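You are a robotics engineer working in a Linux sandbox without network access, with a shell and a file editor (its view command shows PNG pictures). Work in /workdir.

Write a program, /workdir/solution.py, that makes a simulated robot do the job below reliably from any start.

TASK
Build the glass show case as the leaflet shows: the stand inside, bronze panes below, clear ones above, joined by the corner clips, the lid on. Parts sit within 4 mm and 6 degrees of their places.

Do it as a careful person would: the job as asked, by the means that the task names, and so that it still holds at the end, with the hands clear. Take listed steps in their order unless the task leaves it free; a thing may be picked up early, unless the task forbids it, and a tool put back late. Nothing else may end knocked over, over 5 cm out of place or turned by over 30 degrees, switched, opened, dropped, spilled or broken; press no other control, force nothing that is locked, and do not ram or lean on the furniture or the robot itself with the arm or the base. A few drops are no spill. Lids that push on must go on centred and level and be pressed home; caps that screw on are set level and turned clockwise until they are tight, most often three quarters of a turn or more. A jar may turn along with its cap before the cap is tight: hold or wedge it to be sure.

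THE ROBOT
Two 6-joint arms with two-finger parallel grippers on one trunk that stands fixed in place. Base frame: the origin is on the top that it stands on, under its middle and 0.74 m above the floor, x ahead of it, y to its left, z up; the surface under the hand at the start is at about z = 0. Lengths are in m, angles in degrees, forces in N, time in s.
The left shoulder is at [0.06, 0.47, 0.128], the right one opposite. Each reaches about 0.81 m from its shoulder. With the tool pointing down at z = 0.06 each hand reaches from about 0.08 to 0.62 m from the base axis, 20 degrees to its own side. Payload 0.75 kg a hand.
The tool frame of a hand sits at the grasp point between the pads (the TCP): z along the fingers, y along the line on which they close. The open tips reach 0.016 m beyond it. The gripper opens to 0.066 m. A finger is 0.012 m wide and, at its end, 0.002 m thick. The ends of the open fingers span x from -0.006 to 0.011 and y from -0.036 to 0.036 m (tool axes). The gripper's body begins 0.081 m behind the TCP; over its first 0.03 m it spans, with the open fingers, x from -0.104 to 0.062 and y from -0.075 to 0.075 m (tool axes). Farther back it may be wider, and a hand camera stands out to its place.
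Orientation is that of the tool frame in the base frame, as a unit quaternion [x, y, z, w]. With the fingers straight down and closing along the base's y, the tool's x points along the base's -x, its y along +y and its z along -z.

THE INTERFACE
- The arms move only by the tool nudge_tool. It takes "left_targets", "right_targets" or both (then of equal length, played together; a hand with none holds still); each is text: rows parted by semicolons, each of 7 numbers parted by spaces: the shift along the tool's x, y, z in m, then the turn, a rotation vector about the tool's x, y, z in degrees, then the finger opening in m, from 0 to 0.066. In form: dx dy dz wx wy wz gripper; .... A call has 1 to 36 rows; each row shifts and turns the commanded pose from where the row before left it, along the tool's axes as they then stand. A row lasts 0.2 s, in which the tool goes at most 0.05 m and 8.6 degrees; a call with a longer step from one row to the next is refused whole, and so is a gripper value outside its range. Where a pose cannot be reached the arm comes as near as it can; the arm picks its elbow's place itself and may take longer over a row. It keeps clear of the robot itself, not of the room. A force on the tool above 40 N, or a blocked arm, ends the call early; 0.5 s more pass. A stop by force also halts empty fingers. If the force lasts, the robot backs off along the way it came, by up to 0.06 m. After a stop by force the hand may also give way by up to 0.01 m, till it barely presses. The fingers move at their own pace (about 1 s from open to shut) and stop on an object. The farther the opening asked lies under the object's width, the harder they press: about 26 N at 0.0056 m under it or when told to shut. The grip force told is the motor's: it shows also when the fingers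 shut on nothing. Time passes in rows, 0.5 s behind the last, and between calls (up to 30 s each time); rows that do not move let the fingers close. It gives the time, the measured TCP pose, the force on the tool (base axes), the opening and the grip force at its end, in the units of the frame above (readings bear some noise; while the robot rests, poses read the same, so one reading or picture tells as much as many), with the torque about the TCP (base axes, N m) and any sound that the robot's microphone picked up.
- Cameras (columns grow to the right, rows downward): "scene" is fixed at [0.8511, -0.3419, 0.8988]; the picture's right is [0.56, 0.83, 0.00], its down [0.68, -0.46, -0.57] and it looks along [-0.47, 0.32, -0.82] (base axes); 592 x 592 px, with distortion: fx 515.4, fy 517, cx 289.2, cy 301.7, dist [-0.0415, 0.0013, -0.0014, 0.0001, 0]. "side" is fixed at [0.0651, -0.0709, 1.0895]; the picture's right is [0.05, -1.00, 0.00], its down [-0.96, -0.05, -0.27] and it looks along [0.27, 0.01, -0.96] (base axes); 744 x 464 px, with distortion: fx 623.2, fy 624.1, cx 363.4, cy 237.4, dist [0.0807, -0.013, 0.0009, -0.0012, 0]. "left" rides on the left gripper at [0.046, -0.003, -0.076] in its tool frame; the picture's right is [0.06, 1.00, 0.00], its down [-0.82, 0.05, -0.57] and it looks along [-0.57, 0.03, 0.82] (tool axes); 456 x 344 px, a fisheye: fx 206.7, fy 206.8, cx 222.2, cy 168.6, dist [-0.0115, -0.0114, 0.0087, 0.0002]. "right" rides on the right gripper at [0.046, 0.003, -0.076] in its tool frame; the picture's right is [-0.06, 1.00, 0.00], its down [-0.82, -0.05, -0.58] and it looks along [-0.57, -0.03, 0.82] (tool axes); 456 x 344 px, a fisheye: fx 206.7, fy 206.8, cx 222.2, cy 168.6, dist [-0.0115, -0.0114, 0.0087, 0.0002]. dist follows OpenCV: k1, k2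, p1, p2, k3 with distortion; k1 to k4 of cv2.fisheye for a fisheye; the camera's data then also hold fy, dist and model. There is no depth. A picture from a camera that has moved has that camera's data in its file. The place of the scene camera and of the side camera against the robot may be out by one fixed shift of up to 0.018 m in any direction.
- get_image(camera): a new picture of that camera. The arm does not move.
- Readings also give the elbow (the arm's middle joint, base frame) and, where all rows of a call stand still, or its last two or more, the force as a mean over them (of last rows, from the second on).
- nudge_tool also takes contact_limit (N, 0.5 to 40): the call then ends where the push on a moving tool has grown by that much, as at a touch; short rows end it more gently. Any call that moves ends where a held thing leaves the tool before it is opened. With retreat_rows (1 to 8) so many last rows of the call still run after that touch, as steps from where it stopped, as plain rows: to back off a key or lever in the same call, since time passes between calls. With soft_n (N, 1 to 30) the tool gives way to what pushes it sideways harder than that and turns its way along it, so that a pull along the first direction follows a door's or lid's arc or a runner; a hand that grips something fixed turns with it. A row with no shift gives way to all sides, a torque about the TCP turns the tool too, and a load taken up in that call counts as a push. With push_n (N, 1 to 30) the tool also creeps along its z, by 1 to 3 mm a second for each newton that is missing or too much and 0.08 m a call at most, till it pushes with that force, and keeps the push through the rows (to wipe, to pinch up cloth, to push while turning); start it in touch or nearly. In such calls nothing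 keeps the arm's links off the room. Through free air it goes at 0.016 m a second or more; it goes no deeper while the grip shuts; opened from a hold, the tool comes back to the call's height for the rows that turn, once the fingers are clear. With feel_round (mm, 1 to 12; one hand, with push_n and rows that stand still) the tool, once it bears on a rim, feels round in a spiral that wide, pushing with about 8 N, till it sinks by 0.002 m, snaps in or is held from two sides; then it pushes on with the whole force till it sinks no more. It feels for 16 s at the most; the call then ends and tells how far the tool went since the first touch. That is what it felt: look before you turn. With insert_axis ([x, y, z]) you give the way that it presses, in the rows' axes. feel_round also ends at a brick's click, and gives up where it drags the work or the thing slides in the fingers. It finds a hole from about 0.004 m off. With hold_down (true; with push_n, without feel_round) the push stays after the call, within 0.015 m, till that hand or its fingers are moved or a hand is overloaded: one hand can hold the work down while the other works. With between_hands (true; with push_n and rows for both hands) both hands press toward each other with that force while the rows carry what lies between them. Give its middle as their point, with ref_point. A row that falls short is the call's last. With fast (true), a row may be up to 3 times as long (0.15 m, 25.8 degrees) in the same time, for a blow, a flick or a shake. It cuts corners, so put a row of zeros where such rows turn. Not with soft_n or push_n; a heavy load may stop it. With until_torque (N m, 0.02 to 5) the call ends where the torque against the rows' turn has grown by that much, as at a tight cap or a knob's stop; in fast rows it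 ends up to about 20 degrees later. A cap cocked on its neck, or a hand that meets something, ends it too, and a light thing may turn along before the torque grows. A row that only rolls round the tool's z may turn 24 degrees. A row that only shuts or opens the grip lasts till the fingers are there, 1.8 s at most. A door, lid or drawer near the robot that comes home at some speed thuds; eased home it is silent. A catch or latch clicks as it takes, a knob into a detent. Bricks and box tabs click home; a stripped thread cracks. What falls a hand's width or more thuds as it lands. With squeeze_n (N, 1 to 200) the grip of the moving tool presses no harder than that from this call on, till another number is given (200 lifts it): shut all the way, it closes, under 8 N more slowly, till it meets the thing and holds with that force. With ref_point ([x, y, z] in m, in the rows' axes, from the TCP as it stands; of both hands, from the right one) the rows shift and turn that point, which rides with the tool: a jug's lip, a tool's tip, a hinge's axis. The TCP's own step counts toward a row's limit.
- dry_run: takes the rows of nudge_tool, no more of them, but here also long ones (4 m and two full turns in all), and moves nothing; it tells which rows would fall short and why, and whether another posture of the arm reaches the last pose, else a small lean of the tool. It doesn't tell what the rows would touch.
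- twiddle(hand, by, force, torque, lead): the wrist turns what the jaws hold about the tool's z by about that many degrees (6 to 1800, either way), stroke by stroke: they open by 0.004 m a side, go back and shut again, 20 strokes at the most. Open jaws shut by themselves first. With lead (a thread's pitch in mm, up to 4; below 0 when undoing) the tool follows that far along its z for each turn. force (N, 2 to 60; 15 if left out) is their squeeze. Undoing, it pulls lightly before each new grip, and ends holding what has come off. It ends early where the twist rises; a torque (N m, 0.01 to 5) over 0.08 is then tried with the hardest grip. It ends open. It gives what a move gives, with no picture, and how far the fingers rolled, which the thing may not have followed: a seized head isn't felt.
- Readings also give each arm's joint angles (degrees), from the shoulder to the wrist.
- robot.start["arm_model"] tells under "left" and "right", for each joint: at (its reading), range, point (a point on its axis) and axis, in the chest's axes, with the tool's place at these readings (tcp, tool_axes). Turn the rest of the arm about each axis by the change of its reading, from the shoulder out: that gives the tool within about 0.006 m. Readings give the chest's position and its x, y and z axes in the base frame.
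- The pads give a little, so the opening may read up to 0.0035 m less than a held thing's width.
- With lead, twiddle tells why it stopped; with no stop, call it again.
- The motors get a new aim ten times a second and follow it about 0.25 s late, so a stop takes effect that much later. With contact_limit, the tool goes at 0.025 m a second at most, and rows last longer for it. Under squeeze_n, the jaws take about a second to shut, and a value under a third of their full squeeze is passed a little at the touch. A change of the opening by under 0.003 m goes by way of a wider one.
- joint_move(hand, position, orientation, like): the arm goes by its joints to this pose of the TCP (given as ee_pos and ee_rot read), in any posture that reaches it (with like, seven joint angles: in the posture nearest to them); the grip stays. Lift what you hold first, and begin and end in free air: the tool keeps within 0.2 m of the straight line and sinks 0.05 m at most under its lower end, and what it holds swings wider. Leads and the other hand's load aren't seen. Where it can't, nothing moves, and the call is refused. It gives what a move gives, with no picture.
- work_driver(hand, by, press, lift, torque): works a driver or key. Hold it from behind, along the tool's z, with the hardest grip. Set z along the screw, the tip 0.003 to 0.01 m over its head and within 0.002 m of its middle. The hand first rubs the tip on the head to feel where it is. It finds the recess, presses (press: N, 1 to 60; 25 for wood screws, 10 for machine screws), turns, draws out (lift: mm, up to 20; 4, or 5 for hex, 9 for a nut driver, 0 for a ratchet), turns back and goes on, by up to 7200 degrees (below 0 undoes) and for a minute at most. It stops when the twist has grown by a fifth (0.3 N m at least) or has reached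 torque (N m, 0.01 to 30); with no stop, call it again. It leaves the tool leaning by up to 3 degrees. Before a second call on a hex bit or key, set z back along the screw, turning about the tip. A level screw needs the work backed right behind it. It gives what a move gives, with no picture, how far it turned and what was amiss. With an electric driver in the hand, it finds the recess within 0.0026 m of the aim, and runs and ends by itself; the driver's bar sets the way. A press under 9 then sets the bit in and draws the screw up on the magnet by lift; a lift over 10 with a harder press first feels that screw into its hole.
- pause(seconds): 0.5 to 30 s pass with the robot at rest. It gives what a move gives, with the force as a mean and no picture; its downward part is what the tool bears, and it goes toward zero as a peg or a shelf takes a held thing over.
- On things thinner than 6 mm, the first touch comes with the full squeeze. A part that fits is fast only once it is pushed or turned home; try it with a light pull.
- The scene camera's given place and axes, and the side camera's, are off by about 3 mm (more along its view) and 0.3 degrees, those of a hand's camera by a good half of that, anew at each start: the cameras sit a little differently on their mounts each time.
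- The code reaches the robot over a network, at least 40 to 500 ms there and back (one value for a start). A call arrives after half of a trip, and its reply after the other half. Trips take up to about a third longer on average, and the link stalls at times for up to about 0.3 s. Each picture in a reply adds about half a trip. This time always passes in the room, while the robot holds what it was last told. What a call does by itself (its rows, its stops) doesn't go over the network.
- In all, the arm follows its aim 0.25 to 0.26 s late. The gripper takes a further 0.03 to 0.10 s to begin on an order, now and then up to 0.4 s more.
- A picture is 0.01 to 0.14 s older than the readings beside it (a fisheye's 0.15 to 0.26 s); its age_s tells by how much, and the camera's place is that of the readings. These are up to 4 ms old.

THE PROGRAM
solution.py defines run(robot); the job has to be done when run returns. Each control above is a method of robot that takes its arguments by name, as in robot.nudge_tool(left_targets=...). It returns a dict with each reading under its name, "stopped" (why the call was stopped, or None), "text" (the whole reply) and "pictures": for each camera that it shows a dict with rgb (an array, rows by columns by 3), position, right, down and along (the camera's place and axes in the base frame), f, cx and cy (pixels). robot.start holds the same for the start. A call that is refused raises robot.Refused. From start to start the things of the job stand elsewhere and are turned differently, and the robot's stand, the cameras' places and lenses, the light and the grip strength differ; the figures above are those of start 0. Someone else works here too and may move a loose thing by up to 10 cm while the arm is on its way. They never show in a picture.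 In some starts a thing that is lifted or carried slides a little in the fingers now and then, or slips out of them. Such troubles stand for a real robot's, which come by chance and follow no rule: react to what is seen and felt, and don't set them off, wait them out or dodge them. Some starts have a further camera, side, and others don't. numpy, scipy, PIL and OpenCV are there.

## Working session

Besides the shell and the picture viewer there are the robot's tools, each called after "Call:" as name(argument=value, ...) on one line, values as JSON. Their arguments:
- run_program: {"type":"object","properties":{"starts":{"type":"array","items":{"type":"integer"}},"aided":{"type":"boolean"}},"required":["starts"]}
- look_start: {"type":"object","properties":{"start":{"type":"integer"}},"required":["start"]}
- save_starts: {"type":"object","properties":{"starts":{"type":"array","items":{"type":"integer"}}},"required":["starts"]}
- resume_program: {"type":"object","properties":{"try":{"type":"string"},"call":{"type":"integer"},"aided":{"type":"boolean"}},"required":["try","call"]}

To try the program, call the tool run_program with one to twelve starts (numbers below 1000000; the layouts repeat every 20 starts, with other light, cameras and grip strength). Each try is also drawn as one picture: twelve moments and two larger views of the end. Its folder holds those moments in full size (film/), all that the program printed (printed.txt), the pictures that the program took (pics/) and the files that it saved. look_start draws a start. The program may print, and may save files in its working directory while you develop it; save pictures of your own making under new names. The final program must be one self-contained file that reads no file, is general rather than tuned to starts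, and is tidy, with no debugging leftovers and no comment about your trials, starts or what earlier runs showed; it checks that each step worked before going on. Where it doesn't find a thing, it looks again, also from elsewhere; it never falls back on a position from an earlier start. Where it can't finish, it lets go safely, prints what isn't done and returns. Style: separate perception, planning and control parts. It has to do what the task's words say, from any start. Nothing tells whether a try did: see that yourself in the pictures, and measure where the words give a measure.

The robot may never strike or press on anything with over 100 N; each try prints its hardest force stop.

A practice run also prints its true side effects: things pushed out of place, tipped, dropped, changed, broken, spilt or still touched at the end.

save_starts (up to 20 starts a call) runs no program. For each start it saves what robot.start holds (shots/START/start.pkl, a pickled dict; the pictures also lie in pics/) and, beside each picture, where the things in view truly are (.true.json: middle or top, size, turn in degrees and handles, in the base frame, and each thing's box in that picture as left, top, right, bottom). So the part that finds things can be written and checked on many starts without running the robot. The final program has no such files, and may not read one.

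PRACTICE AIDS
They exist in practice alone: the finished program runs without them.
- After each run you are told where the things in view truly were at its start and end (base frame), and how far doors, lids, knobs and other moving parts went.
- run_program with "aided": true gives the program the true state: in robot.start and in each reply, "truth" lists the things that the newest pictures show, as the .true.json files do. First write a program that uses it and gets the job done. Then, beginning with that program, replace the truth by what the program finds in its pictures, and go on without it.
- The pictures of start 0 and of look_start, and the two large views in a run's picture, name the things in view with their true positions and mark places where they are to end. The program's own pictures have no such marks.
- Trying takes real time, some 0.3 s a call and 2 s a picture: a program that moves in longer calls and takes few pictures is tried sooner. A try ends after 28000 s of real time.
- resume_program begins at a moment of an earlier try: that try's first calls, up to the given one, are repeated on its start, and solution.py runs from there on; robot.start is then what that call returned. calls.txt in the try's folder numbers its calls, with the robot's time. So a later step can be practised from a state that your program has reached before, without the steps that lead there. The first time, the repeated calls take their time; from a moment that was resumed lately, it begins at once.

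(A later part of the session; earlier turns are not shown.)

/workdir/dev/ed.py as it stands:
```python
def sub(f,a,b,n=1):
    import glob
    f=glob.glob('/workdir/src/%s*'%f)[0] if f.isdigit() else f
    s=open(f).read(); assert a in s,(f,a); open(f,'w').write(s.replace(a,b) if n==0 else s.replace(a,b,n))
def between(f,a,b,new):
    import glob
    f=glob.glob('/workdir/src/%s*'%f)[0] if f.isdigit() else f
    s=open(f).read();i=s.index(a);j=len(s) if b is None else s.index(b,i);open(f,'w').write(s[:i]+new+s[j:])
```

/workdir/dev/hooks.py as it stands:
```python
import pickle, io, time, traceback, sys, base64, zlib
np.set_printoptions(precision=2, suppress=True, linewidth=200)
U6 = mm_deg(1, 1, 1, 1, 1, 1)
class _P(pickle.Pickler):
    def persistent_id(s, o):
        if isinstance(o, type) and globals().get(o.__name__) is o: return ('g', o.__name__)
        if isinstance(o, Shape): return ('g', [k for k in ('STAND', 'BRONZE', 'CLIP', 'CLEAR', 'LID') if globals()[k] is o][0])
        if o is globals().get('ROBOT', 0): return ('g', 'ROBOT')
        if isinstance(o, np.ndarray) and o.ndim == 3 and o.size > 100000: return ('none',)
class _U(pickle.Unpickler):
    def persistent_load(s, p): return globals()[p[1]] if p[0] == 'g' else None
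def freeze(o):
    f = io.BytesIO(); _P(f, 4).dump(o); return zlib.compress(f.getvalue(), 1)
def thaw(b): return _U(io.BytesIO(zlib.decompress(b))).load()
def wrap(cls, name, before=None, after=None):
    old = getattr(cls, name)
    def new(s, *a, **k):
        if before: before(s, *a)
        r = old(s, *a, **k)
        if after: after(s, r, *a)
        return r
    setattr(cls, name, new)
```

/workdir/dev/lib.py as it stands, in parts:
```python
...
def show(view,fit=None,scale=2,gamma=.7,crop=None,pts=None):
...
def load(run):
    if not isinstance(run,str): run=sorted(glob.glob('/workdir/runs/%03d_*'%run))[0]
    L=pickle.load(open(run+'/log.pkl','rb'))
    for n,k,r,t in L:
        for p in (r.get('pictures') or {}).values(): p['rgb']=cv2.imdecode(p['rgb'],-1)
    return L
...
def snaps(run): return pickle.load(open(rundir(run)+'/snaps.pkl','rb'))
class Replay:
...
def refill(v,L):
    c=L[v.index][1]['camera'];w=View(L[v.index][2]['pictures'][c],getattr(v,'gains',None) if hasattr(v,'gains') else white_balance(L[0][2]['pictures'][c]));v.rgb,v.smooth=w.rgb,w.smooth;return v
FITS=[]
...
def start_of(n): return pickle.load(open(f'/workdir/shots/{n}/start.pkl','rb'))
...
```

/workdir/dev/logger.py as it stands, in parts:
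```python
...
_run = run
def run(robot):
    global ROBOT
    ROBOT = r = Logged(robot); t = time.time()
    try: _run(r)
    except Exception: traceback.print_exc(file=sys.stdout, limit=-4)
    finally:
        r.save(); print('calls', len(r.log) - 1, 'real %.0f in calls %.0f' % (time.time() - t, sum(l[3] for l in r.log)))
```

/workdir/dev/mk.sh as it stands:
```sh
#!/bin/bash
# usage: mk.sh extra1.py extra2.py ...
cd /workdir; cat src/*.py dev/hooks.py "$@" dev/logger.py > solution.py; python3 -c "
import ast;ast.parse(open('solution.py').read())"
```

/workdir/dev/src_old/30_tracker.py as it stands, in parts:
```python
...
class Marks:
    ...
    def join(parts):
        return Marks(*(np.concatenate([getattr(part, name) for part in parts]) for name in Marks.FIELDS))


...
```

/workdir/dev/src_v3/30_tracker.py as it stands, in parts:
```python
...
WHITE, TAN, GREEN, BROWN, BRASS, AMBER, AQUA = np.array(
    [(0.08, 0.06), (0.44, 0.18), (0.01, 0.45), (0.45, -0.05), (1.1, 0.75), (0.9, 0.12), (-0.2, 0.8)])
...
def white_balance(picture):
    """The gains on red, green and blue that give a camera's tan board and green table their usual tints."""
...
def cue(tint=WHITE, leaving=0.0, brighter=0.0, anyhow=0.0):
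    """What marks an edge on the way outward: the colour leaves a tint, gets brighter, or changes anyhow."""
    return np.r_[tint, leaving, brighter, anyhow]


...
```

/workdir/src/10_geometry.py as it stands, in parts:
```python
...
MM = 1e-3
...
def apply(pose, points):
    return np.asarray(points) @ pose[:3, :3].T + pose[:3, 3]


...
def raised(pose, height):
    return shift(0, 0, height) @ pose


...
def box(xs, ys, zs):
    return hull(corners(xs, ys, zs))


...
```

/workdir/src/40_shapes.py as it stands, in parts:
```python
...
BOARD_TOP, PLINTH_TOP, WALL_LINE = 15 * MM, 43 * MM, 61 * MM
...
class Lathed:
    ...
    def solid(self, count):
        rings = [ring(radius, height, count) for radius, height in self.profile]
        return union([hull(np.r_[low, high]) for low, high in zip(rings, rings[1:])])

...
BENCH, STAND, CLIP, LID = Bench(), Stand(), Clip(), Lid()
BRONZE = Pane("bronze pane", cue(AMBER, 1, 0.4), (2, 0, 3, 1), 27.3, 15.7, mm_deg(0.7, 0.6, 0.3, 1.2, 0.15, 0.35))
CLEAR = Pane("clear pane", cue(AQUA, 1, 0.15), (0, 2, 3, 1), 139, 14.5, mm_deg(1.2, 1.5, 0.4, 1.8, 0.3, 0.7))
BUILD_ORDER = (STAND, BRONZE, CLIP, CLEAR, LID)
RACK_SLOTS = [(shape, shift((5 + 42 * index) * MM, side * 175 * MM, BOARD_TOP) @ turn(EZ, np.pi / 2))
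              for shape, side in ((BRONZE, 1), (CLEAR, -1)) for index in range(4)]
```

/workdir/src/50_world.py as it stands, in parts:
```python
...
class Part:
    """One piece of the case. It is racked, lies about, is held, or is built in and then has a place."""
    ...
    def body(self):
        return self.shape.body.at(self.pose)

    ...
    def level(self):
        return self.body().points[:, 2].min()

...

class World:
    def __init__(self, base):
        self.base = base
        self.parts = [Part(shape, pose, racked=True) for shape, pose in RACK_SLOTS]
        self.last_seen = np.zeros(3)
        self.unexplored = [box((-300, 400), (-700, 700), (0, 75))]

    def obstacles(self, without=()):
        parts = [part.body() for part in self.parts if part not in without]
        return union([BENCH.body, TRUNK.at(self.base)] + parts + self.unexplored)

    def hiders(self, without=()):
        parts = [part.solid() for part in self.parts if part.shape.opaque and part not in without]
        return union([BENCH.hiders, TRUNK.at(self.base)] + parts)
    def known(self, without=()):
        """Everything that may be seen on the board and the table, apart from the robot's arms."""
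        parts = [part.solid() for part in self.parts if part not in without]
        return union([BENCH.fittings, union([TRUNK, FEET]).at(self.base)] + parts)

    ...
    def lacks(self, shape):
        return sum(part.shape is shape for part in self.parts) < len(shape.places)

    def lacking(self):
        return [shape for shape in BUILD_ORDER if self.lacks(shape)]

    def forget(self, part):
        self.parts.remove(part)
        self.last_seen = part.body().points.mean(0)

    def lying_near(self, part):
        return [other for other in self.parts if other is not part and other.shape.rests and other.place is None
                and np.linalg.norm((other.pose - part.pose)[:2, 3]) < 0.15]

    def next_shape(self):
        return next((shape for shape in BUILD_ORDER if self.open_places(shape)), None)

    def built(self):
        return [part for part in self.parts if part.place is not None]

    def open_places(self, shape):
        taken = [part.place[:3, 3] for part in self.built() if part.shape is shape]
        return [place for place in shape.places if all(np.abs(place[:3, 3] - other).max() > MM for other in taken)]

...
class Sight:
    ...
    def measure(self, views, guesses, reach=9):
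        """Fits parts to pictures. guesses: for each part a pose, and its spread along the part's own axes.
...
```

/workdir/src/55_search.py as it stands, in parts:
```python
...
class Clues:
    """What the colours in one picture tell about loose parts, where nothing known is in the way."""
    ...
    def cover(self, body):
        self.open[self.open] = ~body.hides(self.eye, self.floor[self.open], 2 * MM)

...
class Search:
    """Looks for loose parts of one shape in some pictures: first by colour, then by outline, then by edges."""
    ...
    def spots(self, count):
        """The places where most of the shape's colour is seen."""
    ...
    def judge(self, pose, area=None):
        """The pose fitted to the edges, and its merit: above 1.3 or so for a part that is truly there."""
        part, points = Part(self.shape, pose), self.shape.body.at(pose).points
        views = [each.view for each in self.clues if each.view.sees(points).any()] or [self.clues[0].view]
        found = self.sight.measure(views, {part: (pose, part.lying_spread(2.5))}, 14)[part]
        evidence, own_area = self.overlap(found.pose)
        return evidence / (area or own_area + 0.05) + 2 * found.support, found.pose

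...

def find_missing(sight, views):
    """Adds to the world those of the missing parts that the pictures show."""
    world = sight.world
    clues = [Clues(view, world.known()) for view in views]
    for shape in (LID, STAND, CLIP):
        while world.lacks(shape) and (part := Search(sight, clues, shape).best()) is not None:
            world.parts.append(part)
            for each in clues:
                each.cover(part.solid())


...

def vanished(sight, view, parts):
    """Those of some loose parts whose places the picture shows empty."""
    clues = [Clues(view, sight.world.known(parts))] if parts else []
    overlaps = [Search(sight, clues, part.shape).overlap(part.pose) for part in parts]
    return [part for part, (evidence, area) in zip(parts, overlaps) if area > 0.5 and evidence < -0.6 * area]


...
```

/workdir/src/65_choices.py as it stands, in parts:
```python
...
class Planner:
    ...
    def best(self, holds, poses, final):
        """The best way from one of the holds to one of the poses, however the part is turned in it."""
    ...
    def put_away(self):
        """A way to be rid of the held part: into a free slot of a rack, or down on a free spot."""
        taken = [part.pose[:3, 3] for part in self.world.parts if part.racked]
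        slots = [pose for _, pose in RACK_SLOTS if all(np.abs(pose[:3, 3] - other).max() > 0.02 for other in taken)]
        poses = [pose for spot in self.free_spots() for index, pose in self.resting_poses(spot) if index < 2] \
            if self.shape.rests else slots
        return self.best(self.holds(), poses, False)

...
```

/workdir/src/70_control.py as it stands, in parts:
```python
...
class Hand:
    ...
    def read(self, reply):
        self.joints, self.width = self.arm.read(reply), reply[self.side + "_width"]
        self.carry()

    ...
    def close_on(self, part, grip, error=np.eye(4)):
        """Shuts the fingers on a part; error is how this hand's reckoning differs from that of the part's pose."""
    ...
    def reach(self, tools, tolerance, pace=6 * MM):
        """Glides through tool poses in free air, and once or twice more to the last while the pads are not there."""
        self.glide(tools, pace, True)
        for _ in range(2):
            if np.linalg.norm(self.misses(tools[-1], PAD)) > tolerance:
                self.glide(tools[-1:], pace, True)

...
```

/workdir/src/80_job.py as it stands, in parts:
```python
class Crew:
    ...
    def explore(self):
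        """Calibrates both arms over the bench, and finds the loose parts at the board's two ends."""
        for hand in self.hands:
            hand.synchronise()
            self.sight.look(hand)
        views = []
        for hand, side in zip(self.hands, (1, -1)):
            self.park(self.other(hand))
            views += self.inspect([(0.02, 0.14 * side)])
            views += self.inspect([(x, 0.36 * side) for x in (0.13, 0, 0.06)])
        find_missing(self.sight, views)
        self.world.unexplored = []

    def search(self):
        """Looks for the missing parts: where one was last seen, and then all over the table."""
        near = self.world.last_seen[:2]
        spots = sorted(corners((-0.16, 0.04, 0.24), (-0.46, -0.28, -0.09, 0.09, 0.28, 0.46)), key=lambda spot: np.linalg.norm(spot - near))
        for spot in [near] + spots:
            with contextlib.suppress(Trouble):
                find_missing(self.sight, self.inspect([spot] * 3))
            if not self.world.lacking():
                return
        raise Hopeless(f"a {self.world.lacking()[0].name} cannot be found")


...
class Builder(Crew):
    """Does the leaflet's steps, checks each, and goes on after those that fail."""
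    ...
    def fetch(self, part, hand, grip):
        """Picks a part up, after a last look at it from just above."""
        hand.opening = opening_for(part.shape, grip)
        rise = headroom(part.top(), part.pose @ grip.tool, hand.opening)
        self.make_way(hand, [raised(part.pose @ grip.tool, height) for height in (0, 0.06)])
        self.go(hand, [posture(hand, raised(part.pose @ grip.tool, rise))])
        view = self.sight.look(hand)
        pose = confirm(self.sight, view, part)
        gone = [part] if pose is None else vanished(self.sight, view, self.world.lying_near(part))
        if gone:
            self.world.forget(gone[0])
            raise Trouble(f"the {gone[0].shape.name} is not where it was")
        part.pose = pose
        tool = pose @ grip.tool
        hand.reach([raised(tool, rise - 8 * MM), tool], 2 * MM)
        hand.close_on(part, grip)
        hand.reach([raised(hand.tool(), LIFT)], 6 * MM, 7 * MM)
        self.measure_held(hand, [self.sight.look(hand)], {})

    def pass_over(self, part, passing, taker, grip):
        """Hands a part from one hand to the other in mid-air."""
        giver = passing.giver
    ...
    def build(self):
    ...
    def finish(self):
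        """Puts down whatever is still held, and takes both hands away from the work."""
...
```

```bash
cd /workdir; ls runs/017*; ls runs/017*/* | head -30; grep -v "moved\|judged" runs/017*/trace.txt | head -120
```

```text
calls.txt
film
film.png
log.pkl
pics
printed.txt
snaps.pkl
solution.py
trace.txt
runs/017_start23/calls.txt
runs/017_start23/film.png
runs/017_start23/log.pkl
runs/017_start23/printed.txt
runs/017_start23/snaps.pkl
runs/017_start23/solution.py
runs/017_start23/trace.txt

runs/017_start23/film:
00_0s.png
01_25s.png
02_50s.png
03_98s.png
04_151s.png
05_203s.png
06_239s.png
07_304s.png
08_361s.png
09_424s.png
10_533s.png
11_628s.png

runs/017_start23/pics:
000_left.json
000_left.png
000_right.json
000_right.png
000_scene.json
000_scene.png
000_side.json
22    meas lid sup 0.65 n 505 d 1.5 -1.9 0.3 0.3 -0.2 4.9
22    meas stand sup 0.70 n 261 d -0.1 -0.9 -0.6 -0.2 0.1 0.0
22    meas stand sup 0.34 n 261 d 6.2 0.4 -1.3 -2.7 -1.8 -0.2
22    meas stand sup 0.24 n 240 d 2.0 -3.1 4.0 -5.7 -1.5 0.6
22    meas stand sup 0.17 n 230 d -0.2 1.2 -3.5 -0.3 -0.9 0.0
22    meas stand sup 0.26 n 181 d 1.7 1.2 1.0 2.9 -2.8 -2.1
22    meas clip sup 0.68 n 201 d -0.3 0.3 0.6 -0.0 -0.0 -0.4
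22    meas clip sup 0.25 n 170 d -1.1 -1.8 -0.0 -0.0 -0.0 2.3
22    meas clip sup 0.49 n 220 d 0.4 1.0 0.7 -0.1 -0.3 0.2
22    meas clip sup 0.29 n 192 d 0.9 -0.8 -0.3 5.3 5.2 0.0
22    meas clip sup 0.50 n 238 d -0.3 0.4 -1.6 0.1 -10.0 -0.1
22    meas clip sup 0.43 n 202 d -1.4 1.7 -0.8 0.2 0.3 0.0
22    meas clip sup 0.68 n 173 d 0.2 0.2 0.4 0.1 -0.0 -1.5
22    meas clip sup 0.37 n 173 d 1.0 3.9 0.3 -0.1 -0.1 -10.7
22    meas clip sup 0.32 n 171 d 2.0 -1.3 0.2 0.1 0.0 -2.8
22    meas clip sup 0.23 n 172 d -0.9 0.1 0.2 0.0 -0.0 -2.7
22    meas clip sup 0.30 n 203 d 0.6 -0.8 0.7 3.9 3.9 -0.1
22    meas clip sup 0.25 n 186 d 1.5 0.3 -0.7 -0.1 -4.4 -0.0
22    meas clip sup 0.68 n 160 d 1.3 1.4 0.5 -0.0 0.1 -3.6
22    meas clip sup 0.21 n 152 d -0.3 -1.3 0.2 -0.0 0.0 -3.4
22    meas clip sup 0.26 n 149 d 0.7 -6.0 0.3 0.0 0.1 -7.7
22    meas clip sup 0.22 n 163 d 1.0 -1.0 0.2 -1.1 -1.1 -0.0
22    meas clip sup 0.22 n 175 d -0.6 0.2 1.3 -0.0 -0.7 -0.0
22    meas clip sup 0.22 n 163 d 1.6 0.0 -0.2 0.1 -1.1 -0.0
22    meas clip sup 0.65 n 120 d 0.6 0.4 0.4 0.1 -0.0 -1.7
22    meas clip sup 0.40 n 126 d 6.7 2.2 0.1 0.1 0.0 11.9
22    meas clip sup 0.41 n 140 d 2.4 0.7 -1.0 0.1 -1.0 0.2
22    meas clip sup 0.39 n 119 d 0.7 0.1 4.9 -0.2 -1.8 0.1
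22    meas clip sup 0.25 n 91 d 1.0 -0.3 0.1 -0.0 -0.0 -4.0
22    meas clip sup 0.31 n 134 d 1.9 0.1 0.9 -0.0 -9.6 -0.2
22 EXPLORED lid 32.4 -346.6 15.3 | stand 163.9 363.1 14.4 | clip 70.9 286.4 31.1 | clip 51.7 365.9 30.9 | clip -24.7 368.2 31.0 | clip -85.9 338.3 30.9
22 recover
22 FETCH stand left from 163.9 363.1 14.4 rest 0 lean 15 t 93
24    meas stand sup 0.74 n 111 d -0.4 -1.2 0.3 -0.2 -0.0 0.0
29    meas stand sup 0.68 n 149 d -0.2 0.6 0.9 0.4 0.0 0.1
29    hold 0.1 0.1 -1.8 -0.4 -0.0 -0.0
29 DELIVER left to 0.0 0.0 27.0 final cost 0.1 lean 15
29 insert
33   watcher at -85.3 -91.5 173.4
35    meas stand sup 0.59 n 261 d -1.3 0.6 0.7 0.4 0.0 0.0
35    hold 0.7 -0.0 -2.6 -0.3 0.1 -0.1
35   survey keys -2.2 -0.2 30.4 | -2.1 -0.2 31.6 | -2.1 -0.2 32.9 | -2.2 -0.2 31.6 rot -0.1 5.9 -0.0 seat 0.0 0.0 0.0 0.0 0.0 0.0 w 43.0
38    lined 0.2 0.2 0.1 | 0.2 0.2 0.0 rot -0.4 -0.1 0.0
40    meas stand sup 0.57 n 250 d -0.7 0.3 -0.2 0.3 0.1 0.0
40    hold 1.0 -0.1 -2.4 -0.3 0.3 -0.1
40   survey keys 0.1 -0.3 25.6 | 0.2 -0.3 26.8 | 0.2 -0.3 27.9 | 0.2 -0.3 26.7 rot 0.1 5.6 -0.0 seat 0.0 0.0 0.0 0.0 0.0 0.0 w 43.0
40    lined 0.5 -0.0 0.1 | 0.5 -0.0 0.0 rot -0.5 -0.2 0.0
41    stroked, above aim by 2.5 at -1.1 0.7 44.1
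45    meas stand sup 0.66 n 198 d -1.0 0.6 0.2 0.5 0.8 0.0
45    hold 0.7 -0.1 -2.3 -0.3 1.1 -0.1
45   survey keys -0.5 -0.2 -0.6 | -0.5 -0.2 -0.5 | -0.5 -0.2 -0.4 | -0.5 -0.2 -0.5 rot 0.1 0.6 -0.1 seat 0.0 0.0 0.0 0.0 0.0 0.0 w 43.0
45   ENTERED
45 true_up
45 let_go
49    meas stand sup 0.60 n 217 d -0.2 -0.1 -0.5 -0.7 0.1 -0.0
49 CHECKED stand -0.5 0.6 -1.0 0.5 0.8 -0.1
49 FETCH bronze pane right from 5.0 175.0 15.0 rest - lean 30 t 254
52    meas bronze pane sup 0.82 n 39 d -0.0 0.0 -0.0 -0.1 -0.0 -0.0
58    meas bronze pane sup 0.53 n 53 d 2.9 0.2 1.3 0.1 -1.2 0.4
58    hold -1.3 0.3 -1.3 -0.3 -1.3 -0.3
58 DELIVER right to -0.0 -61.0 27.3 final cost 1.1 lean 30
58 insert
61   watcher at 71.6 185.0 171.4
63    meas bronze pane sup 0.59 n 110 d -2.5 -0.1 0.1 -0.1 1.2 -0.1
63    hold -0.6 0.6 -1.5 0.1 -0.0 0.0
63   survey keys -6.0 -0.6 30.5 | -6.6 -1.2 19.9 rot -0.4 5.6 -0.3 seat 0.0 0.0 0.0 0.0 0.0 0.0 w 4.6
68    lined -0.6 -0.9 -0.2 | -0.6 -0.9 -0.3 rot 0.5 0.0 -0.1
70    meas bronze pane sup 0.66 n 111 d 0.2 0.3 0.9 0.1 -0.0 -0.0
70    hold -0.7 0.5 -1.7 -0.1 -0.0 0.1
70   survey keys -2.0 2.4 30.4 | -2.3 2.7 23.3 rot 0.7 3.8 0.1 seat 0.0 0.0 0.0 0.0 0.0 0.0 w 4.6
74    lined 0.3 -0.7 -0.0 | 0.3 -0.9 0.1 rot 0.3 -0.1 -0.1
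75    stroked, above aim by 0.6 at -2.4 -60.6 42.4
79    meas bronze pane sup 0.70 n 81 d -0.0 -0.3 -0.4 -0.1 0.1 -0.4
79    hold -0.5 0.6 -1.3 0.3 0.1 0.3
79   survey keys 0.7 1.4 -0.7 | 0.7 1.4 -0.4 rot -0.0 -0.1 -0.0 seat 0.0 0.0 0.0 0.0 0.0 0.0 w 4.6
79   ENTERED
79 true_up
79 let_go
83    meas bronze pane sup 0.79 n 83 d 0.0 -0.8 -0.4 0.2 -0.0 -0.1
83 CHECKED bronze pane 0.7 0.6 -0.9 0.2 -0.2 -0.1
83 FETCH bronze pane left from 89.0 175.0 15.0 rest - lean 0 t 373
85    meas bronze pane sup 0.73 n 41 d -0.0 0.2 -0.0 0.1 -0.0 0.1
91    meas bronze pane sup 0.79 n 60 d -2.0 0.6 -0.4 0.3 0.3 0.0
91    hold -2.0 -0.3 -1.9 0.3 -0.7 -0.0
91 DELIVER left to 0.0 61.0 27.3 final cost 0.1 lean 0
91 insert
95   watcher at -4.4 -279.4 147.2
97    meas bronze pane sup 0.57 n 107 d 3.3 -1.0 -1.6 -0.6 -1.1 -0.3
97    hold -0.3 0.5 0.4 -0.6 0.4 0.3
97   survey keys 0.1 -0.4 29.4 | -0.0 -1.5 23.8 rot -0.8 2.9 -0.6 seat 0.0 0.0 0.0 0.0 0.0 0.0 w 4.5
99    lined 0.3 0.4 0.1 | 0.3 0.1 -0.0 rot 0.1 0.1 -0.1
100    stroked, above aim by 2.5 at -2.7 61.5 44.3
104    meas bronze pane sup 0.54 n 70 d 0.0 -0.1 -0.7 -0.1 -0.0 -0.4
104    hold -0.1 0.8 1.6 -0.1 0.4 0.5
104   survey keys -0.4 0.5 -0.7 | -0.5 0.1 -0.3 rot 0.1 -0.2 -0.2 seat 0.0 0.0 0.0 0.0 0.0 0.0 w 4.5
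104   ENTERED
104 true_up
104 let_go
108    meas bronze pane sup 0.49 n 66 d -0.0 -0.2 -0.0 -0.0 -0.0 0.2
108 CHECKED bronze pane -0.5 0.1 -0.6 0.1 -0.2 0.0
108 FETCH bronze pane left from 47.0 175.0 15.0 rest - lean 30 t 468
111    meas bronze pane sup 0.22 n 57 d 0.0 -0.1 -0.0 0.8 0.0 -0.1
111 TROUBLE the bronze pane is not where it was
111 recover
111 search
209 TROUBLE the right arm: out of reach
221 finish
221 recover
```

```bash
cd /workdir; cat > dev/cuetest.py <<'EOF'
# usage: cuetest.py runs... ; compares pane cues on all measure snaps having panes
exec(open('dev/lib.py').read())
VAR={'now':(cue(AMBER,1,0.4),cue(AQUA,1,0.15)),
 'a.2':(cue(AMBER,1,0.4,.2),cue(AQUA,1,0.15,.2)),
 'a.4':(cue(AMBER,1,0.3,.45),cue(AQUA,1,0.1,.35)),
 'a.7':(cue(AMBER,1,0.3,.7),cue(AQUA,1,0.1,.6))}
for run in map(int,sys.argv[1:]):
  L=load(run)
  pl=[t for l in L for t in (l[2].get('truth') or []) if t['name']=='case plinth']
  for tag,i,b in snaps(run):
    if tag!='measure': continue
    try: ROBOT=Replay(L,i);S,views,guesses,*rest=thaw(b)
    except Exception as e: print('x',e);break
    if not any(isinstance(p.shape,Pane) for p in guesses): continue
    for v in views: refill(v,L)
    row={}
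    for name,(cb,cc) in VAR.items():
        BRONZE.rim_contrast,CLEAR.rim_contrast=cb,cc
        r=S.measure(views,guesses,*rest)
        for k,(p,f) in enumerate(r.items()):
            if not isinstance(p.shape,Pane): continue
            c=apply(f.pose,(0,0,.0545));T=[t for v in views for t in (L[v.index][2].get('truth') or []) if t['name']==p.shape.name];e=np.zeros(3)*np.nan
            if T and pl:
                t=min(T,key=lambda t:np.linalg.norm(np.array(t['centre'])-(*pl[0]['centre'][:2],0)-c));e=(c-t['centre']+(*pl[0]['centre'][:2],0))/MM
            row.setdefault((k,p.shape.name),[]).append('%.2f [%4.1f %4.1f %4.1f]'%(f.support,*e))
    for k,o in row.items(): print(run,i,k[1][:5],len(views),' | '.join(o))
EOF
python3 dev/cuetest.py 17 15 2>&1 | head -80
```

```text
17 52 bronz 1 0.82 [-0.1 -0.1 -0.5] | 0.87 [-0.1 -0.0 -0.5] | 0.89 [-0.1 -0.0 -0.5] | 0.91 [-0.1 -0.0 -0.5]
17 58 bronz 1 0.53 [ 0.1  0.9  1.4] | 0.58 [ 0.1  1.0  1.4] | 0.63 [ 0.1  1.1  1.4] | 0.67 [ 0.1  0.2  1.1]
17 63 bronz 2 0.59 [-0.0  0.5  0.7] | 0.64 [-0.0  0.5  0.7] | 0.70 [-0.1  0.5  0.6] | 0.76 [-0.2  0.6  0.6]
17 70 bronz 2 0.66 [ 0.4  0.9  0.5] | 0.69 [ 0.4  0.9  0.5] | 0.73 [ 0.5  0.9  0.4] | 0.78 [ 0.4  0.9  0.4]
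17 79 bronz 2 0.70 [-0.5  0.4  0.3] | 0.73 [-0.5  0.4  0.3] | 0.76 [-0.4  0.4  0.3] | 0.78 [-0.4  0.4  0.1]
17 83 bronz 2 0.79 [-0.5  0.4 -1.1] | 0.81 [-0.5  0.4 -1.1] | 0.83 [-0.5  0.4 -1.0] | 0.85 [-0.5  0.4 -1.0]
17 85 bronz 1 0.73 [-0.1 -0.0 -0.5] | 0.81 [-0.1 -0.0 -0.5] | 0.84 [-0.1 -0.0 -0.5] | 0.86 [-0.0 -0.0 -0.5]
17 91 bronz 1 0.79 [-0.6 -2.1 -0.6] | 0.83 [-0.6 -2.2 -0.5] | 0.85 [-0.6 -2.1 -0.5] | 0.87 [-0.6 -2.1 -0.5]
17 97 bronz 2 0.57 [-0.2 -1.2  0.3] | 0.62 [-0.1 -1.3  0.3] | 0.67 [-0.0 -0.4  1.3] | 0.72 [-0.1 -0.9  0.2]
17 104 bronz 2 0.54 [-0.7  0.2 -0.7] | 0.57 [-0.6  0.2 -0.7] | 0.65 [-0.6  0.2 -0.6] | 0.69 [-0.6  0.1 -0.8]
17 108 bronz 2 0.49 [-0.7  0.0 -0.8] | 0.54 [-0.7  0.0 -0.8] | 0.59 [-0.8 -0.2 -0.8] | 0.69 [-0.7  0.0 -0.8]
17 111 bronz 1 0.22 [ 0.9  0.0 -0.5] | 0.23 [ 0.8  0.0 -0.5] | 0.24 [ 0.8  0.0 -0.5] | 0.56 [-0.2 -0.0 -0.5]
Traceback (most recent call last):
  File "/workdir/dev/cuetest.py", line 15, in <module>
    for v in views: refill(v,L)
                    ~~~~~~^^^^^
  File "<string>", line 52, in refill
KeyError: 'right'
```

```bash
cd /workdir; python3 - <<'EOF'
exec(open('dev/ed.py').read())
sub('dev/lib.py',"getattr(v,'gains',None) if hasattr(v,'gains') else white_balance(L[0][2]['pictures'][c]))","v.gains if hasattr(v,'gains') else white_balance(start_of(3)['pictures'][c]))")
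EOF
timeout 550 python3 dev/cuetest.py 12 13 14 15 2>&1 | cut -c1-150 | head -150
```

```text
12 47 bronz 1 0.29 [ 0.1 -0.1 -0.5] | 0.40 [ 0.1 -0.1 -0.5] | 0.47 [ 0.1 -0.1 -0.5] | 0.56 [ 0.1 -0.1 -0.5]
12 55 bronz 2 0.56 [ 0.0 -0.2  0.2] | 0.62 [-0.0 -0.2  0.2] | 0.66 [ 0.0 -0.2  0.2] | 0.70 [ 0.0 -0.1  0.2]
12 59 bronz 2 0.58 [ 0.6  0.6  0.3] | 0.63 [ 0.6  0.6  0.3] | 0.67 [ 0.6  0.7  0.3] | 0.70 [-0.4 -0.8  0.5]
12 65 bronz 2 0.58 [-0.0 -0.6 -0.2] | 0.62 [-0.0 -0.6 -0.2] | 0.66 [ 0.1 -0.4 -0.2] | 0.74 [ 0.6  0.3 -0.3]
12 68 bronz 2 0.58 [ 0.6  0.8  0.0] | 0.63 [ 0.6  0.8 -0.1] | 0.69 [ 0.6  0.8 -0.2] | 0.71 [-0.5 -0.7  0.2]
12 73 bronz 2 0.60 [-0.6 -0.4 -0.3] | 0.66 [-0.8 -0.7 -0.4] | 0.69 [-0.8 -0.9 -0.4] | 0.75 [-0.8 -0.5 -0.3]
12 76 bronz 1 0.86 [-0.5  0.3 -0.2] | 0.91 [-0.6  0.2 -0.2] | 0.93 [-0.6  0.2 -0.2] | 0.95 [-0.6  0.2 -0.2]
12 79 bronz 1 0.40 [-0.1 -0.0 -0.5] | 0.44 [-0.1 -0.0 -0.5] | 0.45 [-0.1  0.0 -0.5] | 0.53 [-0.3  0.0 -0.5]
13 3 bronz 1 0.75 [ 0.2 -0.0 -0.5] | 0.82 [ 0.2 -0.0 -0.5] | 0.85 [ 0.2 -0.0 -0.5] | 0.88 [ 0.2 -0.0 -0.5]
13 11 bronz 2 0.54 [ 0.2 -0.7  0.1] | 0.60 [ 0.2 -0.6  0.1] | 0.65 [ 0.1 -0.5  0.3] | 0.68 [-0.0  0.4  0.4]
13 16 bronz 2 0.59 [-1.1  0.7 -0.6] | 0.65 [-1.0  0.6 -0.6] | 0.70 [-1.0  0.5 -0.6] | 0.69 [-0.9  0.5 -0.6]
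13 21 bronz 2 0.65 [ 0.1  0.3  0.3] | 0.70 [ 0.1  0.4  0.3] | 0.71 [ 0.0  0.4  0.3] | 0.74 [-0.1  0.5  0.4]
13 27 bronz 2 0.65 [-0.0  0.8 -0.6] | 0.71 [-0.0  0.8 -0.6] | 0.74 [-0.1  0.9 -0.6] | 0.77 [-0.1  0.9 -0.6]
13 30 bronz 1 0.67 [-0.5  0.1 -0.5] | 0.75 [-0.5  0.1 -0.5] | 0.78 [-0.5  0.2 -0.4] | 0.83 [-0.5  0.2 -0.4]
13 33 bronz 1 0.63 [-0.1 -0.0 -0.5] | 0.72 [-0.2 -0.0 -0.5] | 0.76 [-0.2 -0.0 -0.5] | 0.81 [-0.2 -0.0 -0.5]
13 41 bronz 2 0.64 [-0.3 -0.0 -0.5] | 0.69 [-0.2 -0.0 -0.5] | 0.71 [-0.2 -0.0 -0.5] | 0.75 [-0.2 -0.1 -0.6]
13 48 bronz 2 0.63 [-0.2 -0.6 -0.0] | 0.68 [-0.2 -0.6 -0.0] | 0.72 [-0.2 -0.5 -0.0] | 0.78 [-0.2 -0.5 -0.1]
13 54 bronz 2 0.61 [-0.7 -0.2 -0.7] | 0.68 [-0.7 -0.2 -0.7] | 0.72 [-0.7 -0.2 -0.7] | 0.76 [-0.7 -0.2 -0.7]
13 57 bronz 1 0.75 [-0.4 -0.5 -0.8] | 0.80 [-0.5 -0.5 -0.8] | 0.84 [-0.5 -0.5 -0.8] | 0.88 [-0.5 -0.5 -0.8]
13 60 bronz 1 0.62 [ 0.1  0.0 -0.5] | 0.69 [ 0.1  0.0 -0.5] | 0.72 [ 0.1 -0.0 -0.5] | 0.76 [ 0.0  0.1 -0.5]
13 69 bronz 2 0.61 [ 0.3  0.6  0.6] | 0.67 [ 0.3  0.5  0.7] | 0.71 [ 0.2  0.4  0.6] | 0.74 [ 0.1  0.4  0.3]
13 75 bronz 2 0.55 [ 0.0 -0.0 -0.1] | 0.60 [ 0.0 -0.0 -0.1] | 0.63 [ 0.0 -0.2 -0.1] | 0.68 [-0.0 -0.4 -0.1]
13 82 bronz 2 0.62 [-0.6  0.5 -1.1] | 0.67 [-0.7  0.5 -1.0] | 0.70 [-0.6  0.5 -1.1] | 0.75 [-0.7  0.5 -1.2]
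13 85 bronz 1 0.51 [-0.6  0.2 -1.1] | 0.55 [-0.7  0.1 -1.0] | 0.57 [-0.7  0.1 -1.0] | 0.61 [-0.6  0.2 -1.0]
13 95 bronz 2 0.56 [ 0.5 -0.0 -1.2] | 0.61 [ 0.5 -0.0 -1.2] | 0.64 [ 0.5 -0.0 -1.2] | 0.67 [ 0.5 -0.0 -1.2]
13 95 bronz 2 0.70 [-0.8 -0.5 -0.5] | 0.75 [-0.8 -0.5 -0.5] | 0.78 [-0.9 -0.5 -0.5] | 0.80 [-0.9 -0.5 -0.5]
13 101 bronz 2 0.62 [ 0.6 -0.3 -1.1] | 0.66 [ 0.6 -0.3 -1.1] | 0.69 [ 0.6 -0.4 -1.1] | 0.72 [ 0.6 -0.4 -1.1]
13 101 bronz 2 0.73 [-0.9 -0.8 -0.5] | 0.78 [-0.8 -0.8 -0.5] | 0.81 [-0.9 -0.8 -0.5] | 0.84 [-0.8 -0.8 -0.5]
14 10 bronz 2 0.56 [-0.0  0.1 -1.0] | 0.61 [-0.0  0.1 -1.0] | 0.65 [-0.0  0.1 -1.0] | 0.68 [-0.0  0.0 -1.0]
14 10 bronz 2 0.72 [-0.6  0.0 -0.2] | 0.77 [-0.6  0.0 -0.2] | 0.79 [-0.6  0.0 -0.2] | 0.82 [-0.6  0.1 -0.2]
14 13 bronz 2 0.56 [-0.0  0.1 -0.9] | 0.61 [-0.0  0.1 -0.9] | 0.64 [-0.0  0.1 -0.9] | 0.67 [-0.0  0.1 -0.9]
14 13 bronz 2 0.73 [-0.6 -0.0 -0.2] | 0.78 [-0.6 -0.0 -0.2] | 0.80 [-0.6 -0.0 -0.2] | 0.83 [-0.6  0.0 -0.2]
14 17 bronz 2 0.61 [ 0.1  0.1 -0.9] | 0.65 [ 0.1  0.1 -0.9] | 0.68 [ 0.1  0.1 -0.9] | 0.71 [ 0.1  0.1 -0.9]
14 17 bronz 2 0.73 [-0.8 -0.1 -0.2] | 0.78 [-0.8 -0.1 -0.2] | 0.81 [-0.8 -0.1 -0.2] | 0.83 [-0.8 -0.1 -0.2]
14 31 bronz 2 0.68 [ 0.0 -0.1 -0.2] | 0.73 [ 0.0 -0.1 -0.2] | 0.76 [-0.0 -0.1 -0.1] | 0.78 [-0.1 -0.1 -0.1]
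14 31 bronz 2 0.77 [-0.5  0.1 -0.2] | 0.82 [-0.5  0.1 -0.2] | 0.84 [-0.5  0.1 -0.2] | 0.86 [-0.5  0.1 -0.2]
14 36 bronz 2 0.67 [ 0.1 -0.1 -0.2] | 0.72 [ 0.1 -0.1 -0.2] | 0.74 [ 0.0 -0.1 -0.2] | 0.76 [-0.0 -0.0 -0.2]
14 36 bronz 2 0.72 [-0.4  0.1 -0.2] | 0.77 [-0.4  0.1 -0.2] | 0.80 [-0.4  0.1 -0.2] | 0.82 [-0.4  0.1 -0.2]
14 41 bronz 2 0.69 [ 0.2 -0.0 -0.2] | 0.73 [ 0.2 -0.0 -0.2] | 0.75 [ 0.1 -0.0 -0.2] | 0.77 [ 0.1 -0.0 -0.2]
14 41 bronz 2 0.62 [ 0.1 -0.1 -0.2] | 0.65 [ 0.1 -0.1 -0.2] | 0.66 [ 0.1 -0.1 -0.2] | 0.68 [ 0.1 -0.1 -0.2]
14 55 bronz 2 0.58 [ 0.0  0.3 -0.4] | 0.62 [-0.0  0.3 -0.4] | 0.66 [-0.0  0.3 -0.4] | 0.70 [-0.0  0.3 -0.3]
14 55 bronz 2 0.62 [-0.0 -0.1 -0.3] | 0.67 [-0.0 -0.1 -0.3] | 0.70 [-0.1 -0.1 -0.3] | 0.72 [-0.1 -0.1 -0.3]
14 60 bronz 2 0.48 [ 0.3  0.2 -0.3] | 0.52 [ 0.2  0.2 -0.3] | 0.56 [ 0.2  0.2 -0.3] | 0.61 [ 0.2  0.2 -0.3]
14 60 bronz 2 0.69 [ 0.6  0.0 -0.3] | 0.73 [ 0.6  0.0 -0.3] | 0.76 [ 0.6  0.0 -0.3] | 0.78 [ 0.6  0.0 -0.3]
14 74 bronz 2 0.57 [-0.4  0.0 -0.2] | 0.61 [-0.4  0.0 -0.2] | 0.69 [-0.4  0.1 -0.2] | 0.73 [-0.3  0.2 -0.2]
14 74 bronz 2 0.49 [-0.9  0.3 -0.4] | 0.55 [-1.0  0.2 -0.4] | 0.61 [-1.0  0.2 -0.4] | 0.65 [-0.4  0.2 -0.3]
14 80 bronz 2 0.49 [-0.3  0.3 -0.2] | 0.54 [-0.3  0.3 -0.2] | 0.60 [-0.3  0.2 -0.2] | 0.69 [-0.3  0.3 -0.2]
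14 80 bronz 2 0.53 [-1.1  0.3 -0.4] | 0.58 [-1.2  0.2 -0.4] | 0.62 [-1.2  0.2 -0.4] | 0.69 [ 0.4  0.2 -0.4]
14 88 bronz 2 0.45 [-0.3  0.2 -0.2] | 0.56 [-0.3  0.2 -0.2] | 0.54 [-0.3  0.2 -0.2] | 0.59 [-0.3  0.1 -0.2]
14 88 bronz 2 0.49 [ 0.0 -0.2 -0.3] | 0.56 [-0.1 -0.2 -0.3] | 0.61 [-0.2 -0.2 -0.3] | 0.72 [ 0.2 -0.2 -0.3]
14 94 clear 1 0.72 [-0.3 -0.0 -0.5] | 0.74 [-0.3 -0.0 -0.5] | 0.76 [-0.3 -0.0 -0.5] | 0.77 [-0.3 -0.0 -0.5]
14 103 clear 2 0.64 [-0.3 -0.5  0.2] | 0.74 [-0.3 -0.4  0.1] | 0.74 [-0.2 -0.5  0.1] | 0.77 [-0.2 -0.5  0.1]
14 110 clear 2 0.58 [-0.0 -0.6  0.2] | 0.62 [-0.0 -0.6  0.1] | 0.67 [-0.0 -0.3 -0.1] | 0.74 [-0.0 -0.4 -0.1]
14 113 clear 1 0.68 [-0.0 -0.2  0.8] | 0.71 [-0.1 -0.2  0.8] | 0.73 [-0.1 -0.2  0.8] | 0.78 [-0.1 -0.6  0.8]
15 3 clear 1 0.67 [-0.0  0.1 -0.5] | 0.69 [-0.1  0.1 -0.5] | 0.72 [-0.0  0.1 -0.5] | 0.78 [-0.1  0.0 -0.4]
15 11 clear 2 0.65 [ 0.3 -0.9  0.8] | 0.71 [ 0.3 -0.8  0.7] | 0.73 [ 0.4 -0.8  0.4] | 0.76 [ 0.4 -0.8  0.4]
15 15 clear 2 0.64 [-0.3 -0.4 -0.0] | 0.70 [-0.3 -0.4 -0.1] | 0.72 [-0.2 -0.3 -0.2] | 0.75 [-0.2 -0.4 -0.2]
15 20 clear 2 0.61 [ 0.4 -0.4 -0.4] | 0.67 [ 0.5 -0.4 -0.4] | 0.70 [ 0.1 -0.6  0.6] | 0.74 [ 0.1 -0.6  0.7]
15 23 clear 1 0.47 [ 1.2  1.5  0.3] | 0.57 [ 1.3  1.9  0.4] | 0.62 [ 1.4  2.1  0.4] | 0.69 [ 1.4  2.2  0.5]
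15 25 clear 1 0.62 [ 0.3 -0.1 -0.4] | 0.63 [ 0.2 -0.1 -0.4] | 0.75 [-0.0  0.1 -0.5] | 0.73 [-0.2 -0.0 -0.4]
15 33 clear 2 0.50 [-0.4 -1.2  0.8] | 0.57 [-0.1 -1.1  0.8] | 0.64 [-0.0 -1.1  0.8] | 0.70 [-0.0 -1.1  0.8]
15 36 clear 2 0.51 [ 0.0 -0.8  2.2] | 0.58 [ 0.1 -0.9  2.2] | 0.62 [ 0.3 -0.7  1.8] | 0.67 [ 0.2 -2.4  1.6]
15 44 clear 2 0.52 [-0.4 -1.5  2.2] | 0.59 [-0.3 -1.4  2.4] | 0.63 [-0.4 -1.5  2.2] | 0.67 [-0.3 -3.8  2.2]
15 47 clear 2 0.50 [-0.4 -1.3  0.7] | 0.56 [-0.3 -1.2  0.8] | 0.60 [-0.2 -1.1  0.9] | 0.62 [ 0.5 -2.8  0.6]
15 53 clear 2 0.52 [-0.9 -1.9 -0.2] | 0.57 [-0.7 -1.9 -0.1] | 0.62 [-0.5 -1.8  0.1] | 0.69 [-0.4 -1.8  0.1]
15 61 clear 2 0.50 [-0.5 -2.2  2.5] | 0.59 [-0.3 -2.1 -0.2] | 0.62 [-0.2 -2.0 -0.1] | 0.69 [ 0.0 -4.1  0.1]
15 64 clear 1 0.50 [ 1.9 -0.9  0.6] | 0.59 [ 1.9 -0.9  0.4] | 0.65 [ 1.6 -0.9 -0.1] | 0.72 [ 1.7 -0.9 -0.1]
15 66 clear 1 0.75 [ 0.2 -0.0 -0.5] | 0.79 [ 0.2 -0.0 -0.5] | 0.81 [ 0.1  0.0 -0.4] | 0.85 [ 0.0  0.0 -0.4]
15 77 clear 2 0.60 [-0.1 -0.5 -0.3] | 0.67 [-0.2 -0.4 -0.2] | 0.73 [-0.2 -0.4 -0.2] | 0.77 [-0.3 -0.3 -0.1]
15 86 clear 2 0.61 [-0.3  0.0  0.7] | 0.69 [-0.3  0.1  0.6] | 0.74 [-0.4  0.1  0.2] | 0.78 [-0.5  0.2  0.1]
15 89 clear 1 0.56 [-0.3  0.3  1.0] | 0.65 [-0.2  0.3  0.9] | 0.70 [-0.4  0.4  0.8] | 0.78 [-1.0  0.8  0.5]
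15 99 clear 2 0.24 [-0.9 -0.8  1.3] | 0.31 [-2.0 -0.4  1.3] | 0.36 [-2.3 -0.4  1.3] | 0.48 [ 0.8 -0.8  1.4]
15 99 clear 2 0.55 [ 0.8 -1.8 -0.2] | 0.66 [ 0.6 -1.8 -0.1] | 0.75 [ 0.5 -1.7 -0.1] | 0.82 [ 0.5 -1.5 -0.1]
15 99 clear 2 0.61 [-0.1 -1.4  0.7] | 0.71 [-0.2 -1.2  0.7] | 0.78 [-0.2 -1.2  0.7] | 0.78 [-0.6 -3.5  0.6]
15 99 clear 2 0.24 [ 0.0  0.4  1.4] | 0.33 [ 0.2 -0.3  1.4] | 0.40 [ 0.3 -0.8  1.4] | 0.49 [-0.1 -1.1  1.4]
15 102 clear 2 0.57 [-0.6  1.0  1.4] | 0.62 [-0.6  1.0  1.4] | 0.64 [-0.7  1.1  1.4] | 0.67 [-0.8  1.3  1.4]
15 102 clear 2 0.76 [-0.8 -0.4 -0.3] | 0.80 [-0.7 -0.3 -0.3] | 0.83 [-0.7 -0.4 -0.2] | 0.83 [-0.6 -0.6 -0.2]
15 102 clear 2 0.34 [-0.7 -3.0  0.5] | 0.45 [-0.5 -3.0  0.5] | 0.48 [-0.4 -3.0  0.5] | 0.54 [-0.4 -3.0  0.5]
15 102 clear 2 0.51 [-0.1  1.4  1.4] | 0.55 [-0.0  1.3  1.4] | 0.57 [ 0.1  1.1  1.4] | 0.62 [ 0.3  0.4  1.5]
```

```bash
cd /workdir; ls -l --time-style=full-iso runs/016_*/printed.txt runs/017*/printed.txt | awk '{print $7,$9}' | sort; tail -qn1 runs/016_*/printed.txt; nproc; free -g
```

```text
21:48:17.298540480 runs/016_start213/printed.txt
21:48:18.335691035 runs/016_start62/printed.txt
21:48:19.834236842 runs/016_start192/printed.txt
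21:48:24.476922505 runs/016_start170/printed.txt
21:48:29.398649633 runs/016_start237/printed.txt
21:48:39.000980544 runs/016_start259/printed.txt
21:48:45.295956952 runs/016_start41/printed.txt
21:48:46.146188147 runs/016_start149/printed.txt
21:48:46.186889795 runs/016_start20/printed.txt
21:49:03.173357468 runs/016_start128/printed.txt
21:49:04.671194067 runs/016_start106/printed.txt
21:49:05.257396364 runs/016_start84/printed.txt
22:29:39.566634205 runs/017_start23/printed.txt
calls 16 real 41 in calls 33
calls 16 real 42 in calls 32
calls 16 real 52 in calls 38
calls 2 real 7 in calls 3
calls 16 real 50 in calls 37
calls 16 real 52 in calls 36
calls 16 real 49 in calls 38
calls 16 real 62 in calls 41
calls 16 real 47 in calls 34
calls 16 real 51 in calls 36
calls 16 real 50 in calls 37
calls 16 real 43 in calls 35
2
               total        used        free      shared  buff/cache   available
Mem:               3           0           3           0           0           3
Swap:              0           0           0
```

```bash
cd /workdir; cp -r src dev/src_v4; python3 - <<'EOF'
exec(open('dev/ed.py').read())
sub('40','cue(AMBER, 1, 0.4)','cue(AMBER, 1, 0.4, 0.2)')
sub('40','cue(AQUA, 1, 0.15)','cue(AQUA, 1, 0.15, 0.2)')
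sub('50','''        self.last_seen = np.zeros(3)
        self.unexplored = [box((-300, 400), (-700, 700), (0, 75))]
''','''        self.last_seen = np.zeros(3)
        self.unexplored = [self.ANYWHERE]
''')
sub('50','''class World:
''','''class World:
    """The parts that are known, and the space in which missing ones may be."""

    ANYWHERE = box((-300, 400), (-700, 700), (0, 75))

''')
sub('50','''        self.last_seen = part.body().points.mean(0)
''','''        self.last_seen = part.body().points.mean(0)
        self.unexplored += [self.ANYWHERE] + ([] if part.holder else [part.body()])

    def free_slots(self):
        taken = [part.pose[:3, 3] for part in self.parts if part.racked]
        return [pose for _, pose in RACK_SLOTS if all(np.abs(pose[:3, 3] - other).max() > 0.02 for other in taken)]
''')
sub('65','''        taken = [part.pose[:3, 3] for part in self.world.parts if part.racked]
        slots = [pose for _, pose in RACK_SLOTS if all(np.abs(pose[:3, 3] - other).max() > 0.02 for other in taken)]
''','')
sub('65','if self.shape.rests else slots','if self.shape.rests else self.world.free_slots()')
between('55','def find_missing','def vanished','''def standing_part(sight, views, shape):
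    """A missing part that the pictures show in a place where it can be by now, or in a rack; or None."""
    world = sight.world
    places = world.open_places(shape) if BUILD_ORDER.index(shape) <= BUILD_ORDER.index(world.next_shape()) else []
    parts = [Part(shape, pose) for pose in places] + [Part(shape, pose, True) for pose in world.free_slots() if not shape.rests]
    findings = [(sight.measure(views, {part: (part.pose, np.diag(2 * shape.slack))})[part], part) for part in parts]
    for found, part in sorted(findings, key=lambda pair: -pair[0].support)[:1]:
        if found.support > 0.42 and found.count > 30:
            part.place, part.pose = None if part.racked else part.pose, found.pose
            return part
    return None


def find_missing(sight, views):
    """Adds to the world those of the missing parts that the pictures show."""
    world = sight.world
    clues = [Clues(view, world.known()) for view in views]
    for shape in (LID, STAND, CLIP, BRONZE, CLEAR):
        while views and world.lacks(shape):
            part = (Search(sight, clues, shape).best() if shape.rests else None) or standing_part(sight, views, shape)
            if part is None:
                break
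            world.parts.append(part)
            for each in clues:
                each.cover(part.solid())
    if not world.lacking():
        world.unexplored = []


def confirm(sight, view, part):
    """The pose of a part that is about to be picked up, from a picture taken just above it; None if it is not there."""
    if part.shape.tints and part.level() < BOARD_TOP + 5 * MM:
        merit, pose = Search(sight, [Clues(view, sight.world.known([part]))], part.shape).judge(part.pose)
        return pose if merit > 1 else None
    found = sight.measure([view], {part: (part.pose, np.diag(part.shape.slack))}, 14)[part]
    return found.pose if found.support > 0.35 else part.pose


''')
sub('80','''        find_missing(self.sight, views)
        self.world.unexplored = []
''','''        find_missing(self.sight, views)
''')
sub('80','''        for spot in [near] + spots:
''','''        for spot in [near] + spots[:None if any(shape.rests for shape in self.world.lacking()) else 3]:
''')
sub('80','''        hand.close_on(part, grip)
        hand.reach([raised(hand''','''        try:
            hand.close_on(part, grip)
        except Trouble:
            self.world.forget(part)
            raise
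        hand.reach([raised(hand''')
between('80','def run(robot)',None,'''def run(robot):
    builder = None
    try:
        builder = Builder(robot)
        builder.build()
    except (Trouble, Hopeless) as reason:
        print(f"Giving up: {reason}.")
    if builder is not None:
        builder.finish()
    left = [(shape, builder.world.open_places(shape) if builder else shape.places) for shape in BUILD_ORDER]
    left = [f"{len(places)} x {shape.name}" for shape, places in left if places]
    print("Not built in: " + ", ".join(left) + "." if left else "The show case is built.")
''')
EOF
dev/mk.sh; cat > dev/mon.sh <<'EOF'
#!/bin/bash
while true; do (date; free -m | sed -n 2p; uptime; ps -eo pid,rss,pcpu,cputimes,args --sort=-rss | head -15 | cut -c1-140) >> /tmp/mon.txt; sleep 120; done
EOF
chmod +x dev/mon.sh; (setsid nohup dev/mon.sh >/dev/null 2>&1 &) ; sed -n 1,30p dev/det.py
```

```text
exec(open('dev/lib.py').read())
ROBOT=None
def outline_on(img,v,body,scale,col):
    for piece in np.split(body.points,body.first_points[1:]):
        u=v.project(piece)
        if np.abs(u).max()<2000: cv2.polylines(img,[cv2.convexHull((((u+.5)*scale-.5)*16).astype(np.int32))],True,col,1,cv2.LINE_AA,4)
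NAMES={'clip':'corner clip','stand':'display stand','lid':'case lid'}
if __name__=='__main__':
  ks=eval(os.environ.get('KS','(2,3,4,5,6,7)'))
  for n in sys.argv[1:]:
    d=f'runs/016_start{n}';L=load(d);B,V=thaw([b for t,i,b in snaps(d) if t=='views'][0])
    T=[t for l in L for t in (l[2].get('truth') or [])];pl=np.array([t for t in T if t['name']=='case plinth'][0]['centre'])*(1,1,0)
    t0=time.time();C=[Clues(refill(V[k],L),B.world.known()) for k in ks]
    for shape in (LID,STAND,CLIP):
        for i in range(len(shape.places)):
            S=Search(B.sight,C,shape);p=S.best()
            if p is None:
                if i<len(shape.places): print(n,'MISSING',shape.name)
                break
            B.world.parts.append(p)
            pts=shape.solid.at(p.pose).points;c=apply(p.pose,(shape.solid.points.max(0)+shape.solid.points.min(0))/2)
            t=min((t for t in T if t['name']==NAMES[shape.name]),key=lambda t:np.linalg.norm(np.array(t['centre'])-pl-c))
            e,a=S.overlap(p.pose);f=S.judge(p.pose)
            print(n,shape.name,'EXTRA' if i==len(shape.places) else '','rest',p.rest(),(c/MM).round(),'err',((c+pl-t['centre'])/MM).round(1),'ov %.2f a %.1f merit %.2f'%(e/a,a,f[0]),'yaw %.0f %s'%(np.degrees(np.arctan2(p.pose[1,0],p.pose[0,0])),t['yaw']),'tilt %.0f'%np.degrees(np.arccos(abs(p.pose[2,2]))),'%.1fs'%(time.time()-t0))
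            for c in C: c.cover(p.shape.solid.at(p.pose))
    B.world.unexplored=[];open(f'dev/w{n}.bin','wb').write(freeze(B))
```

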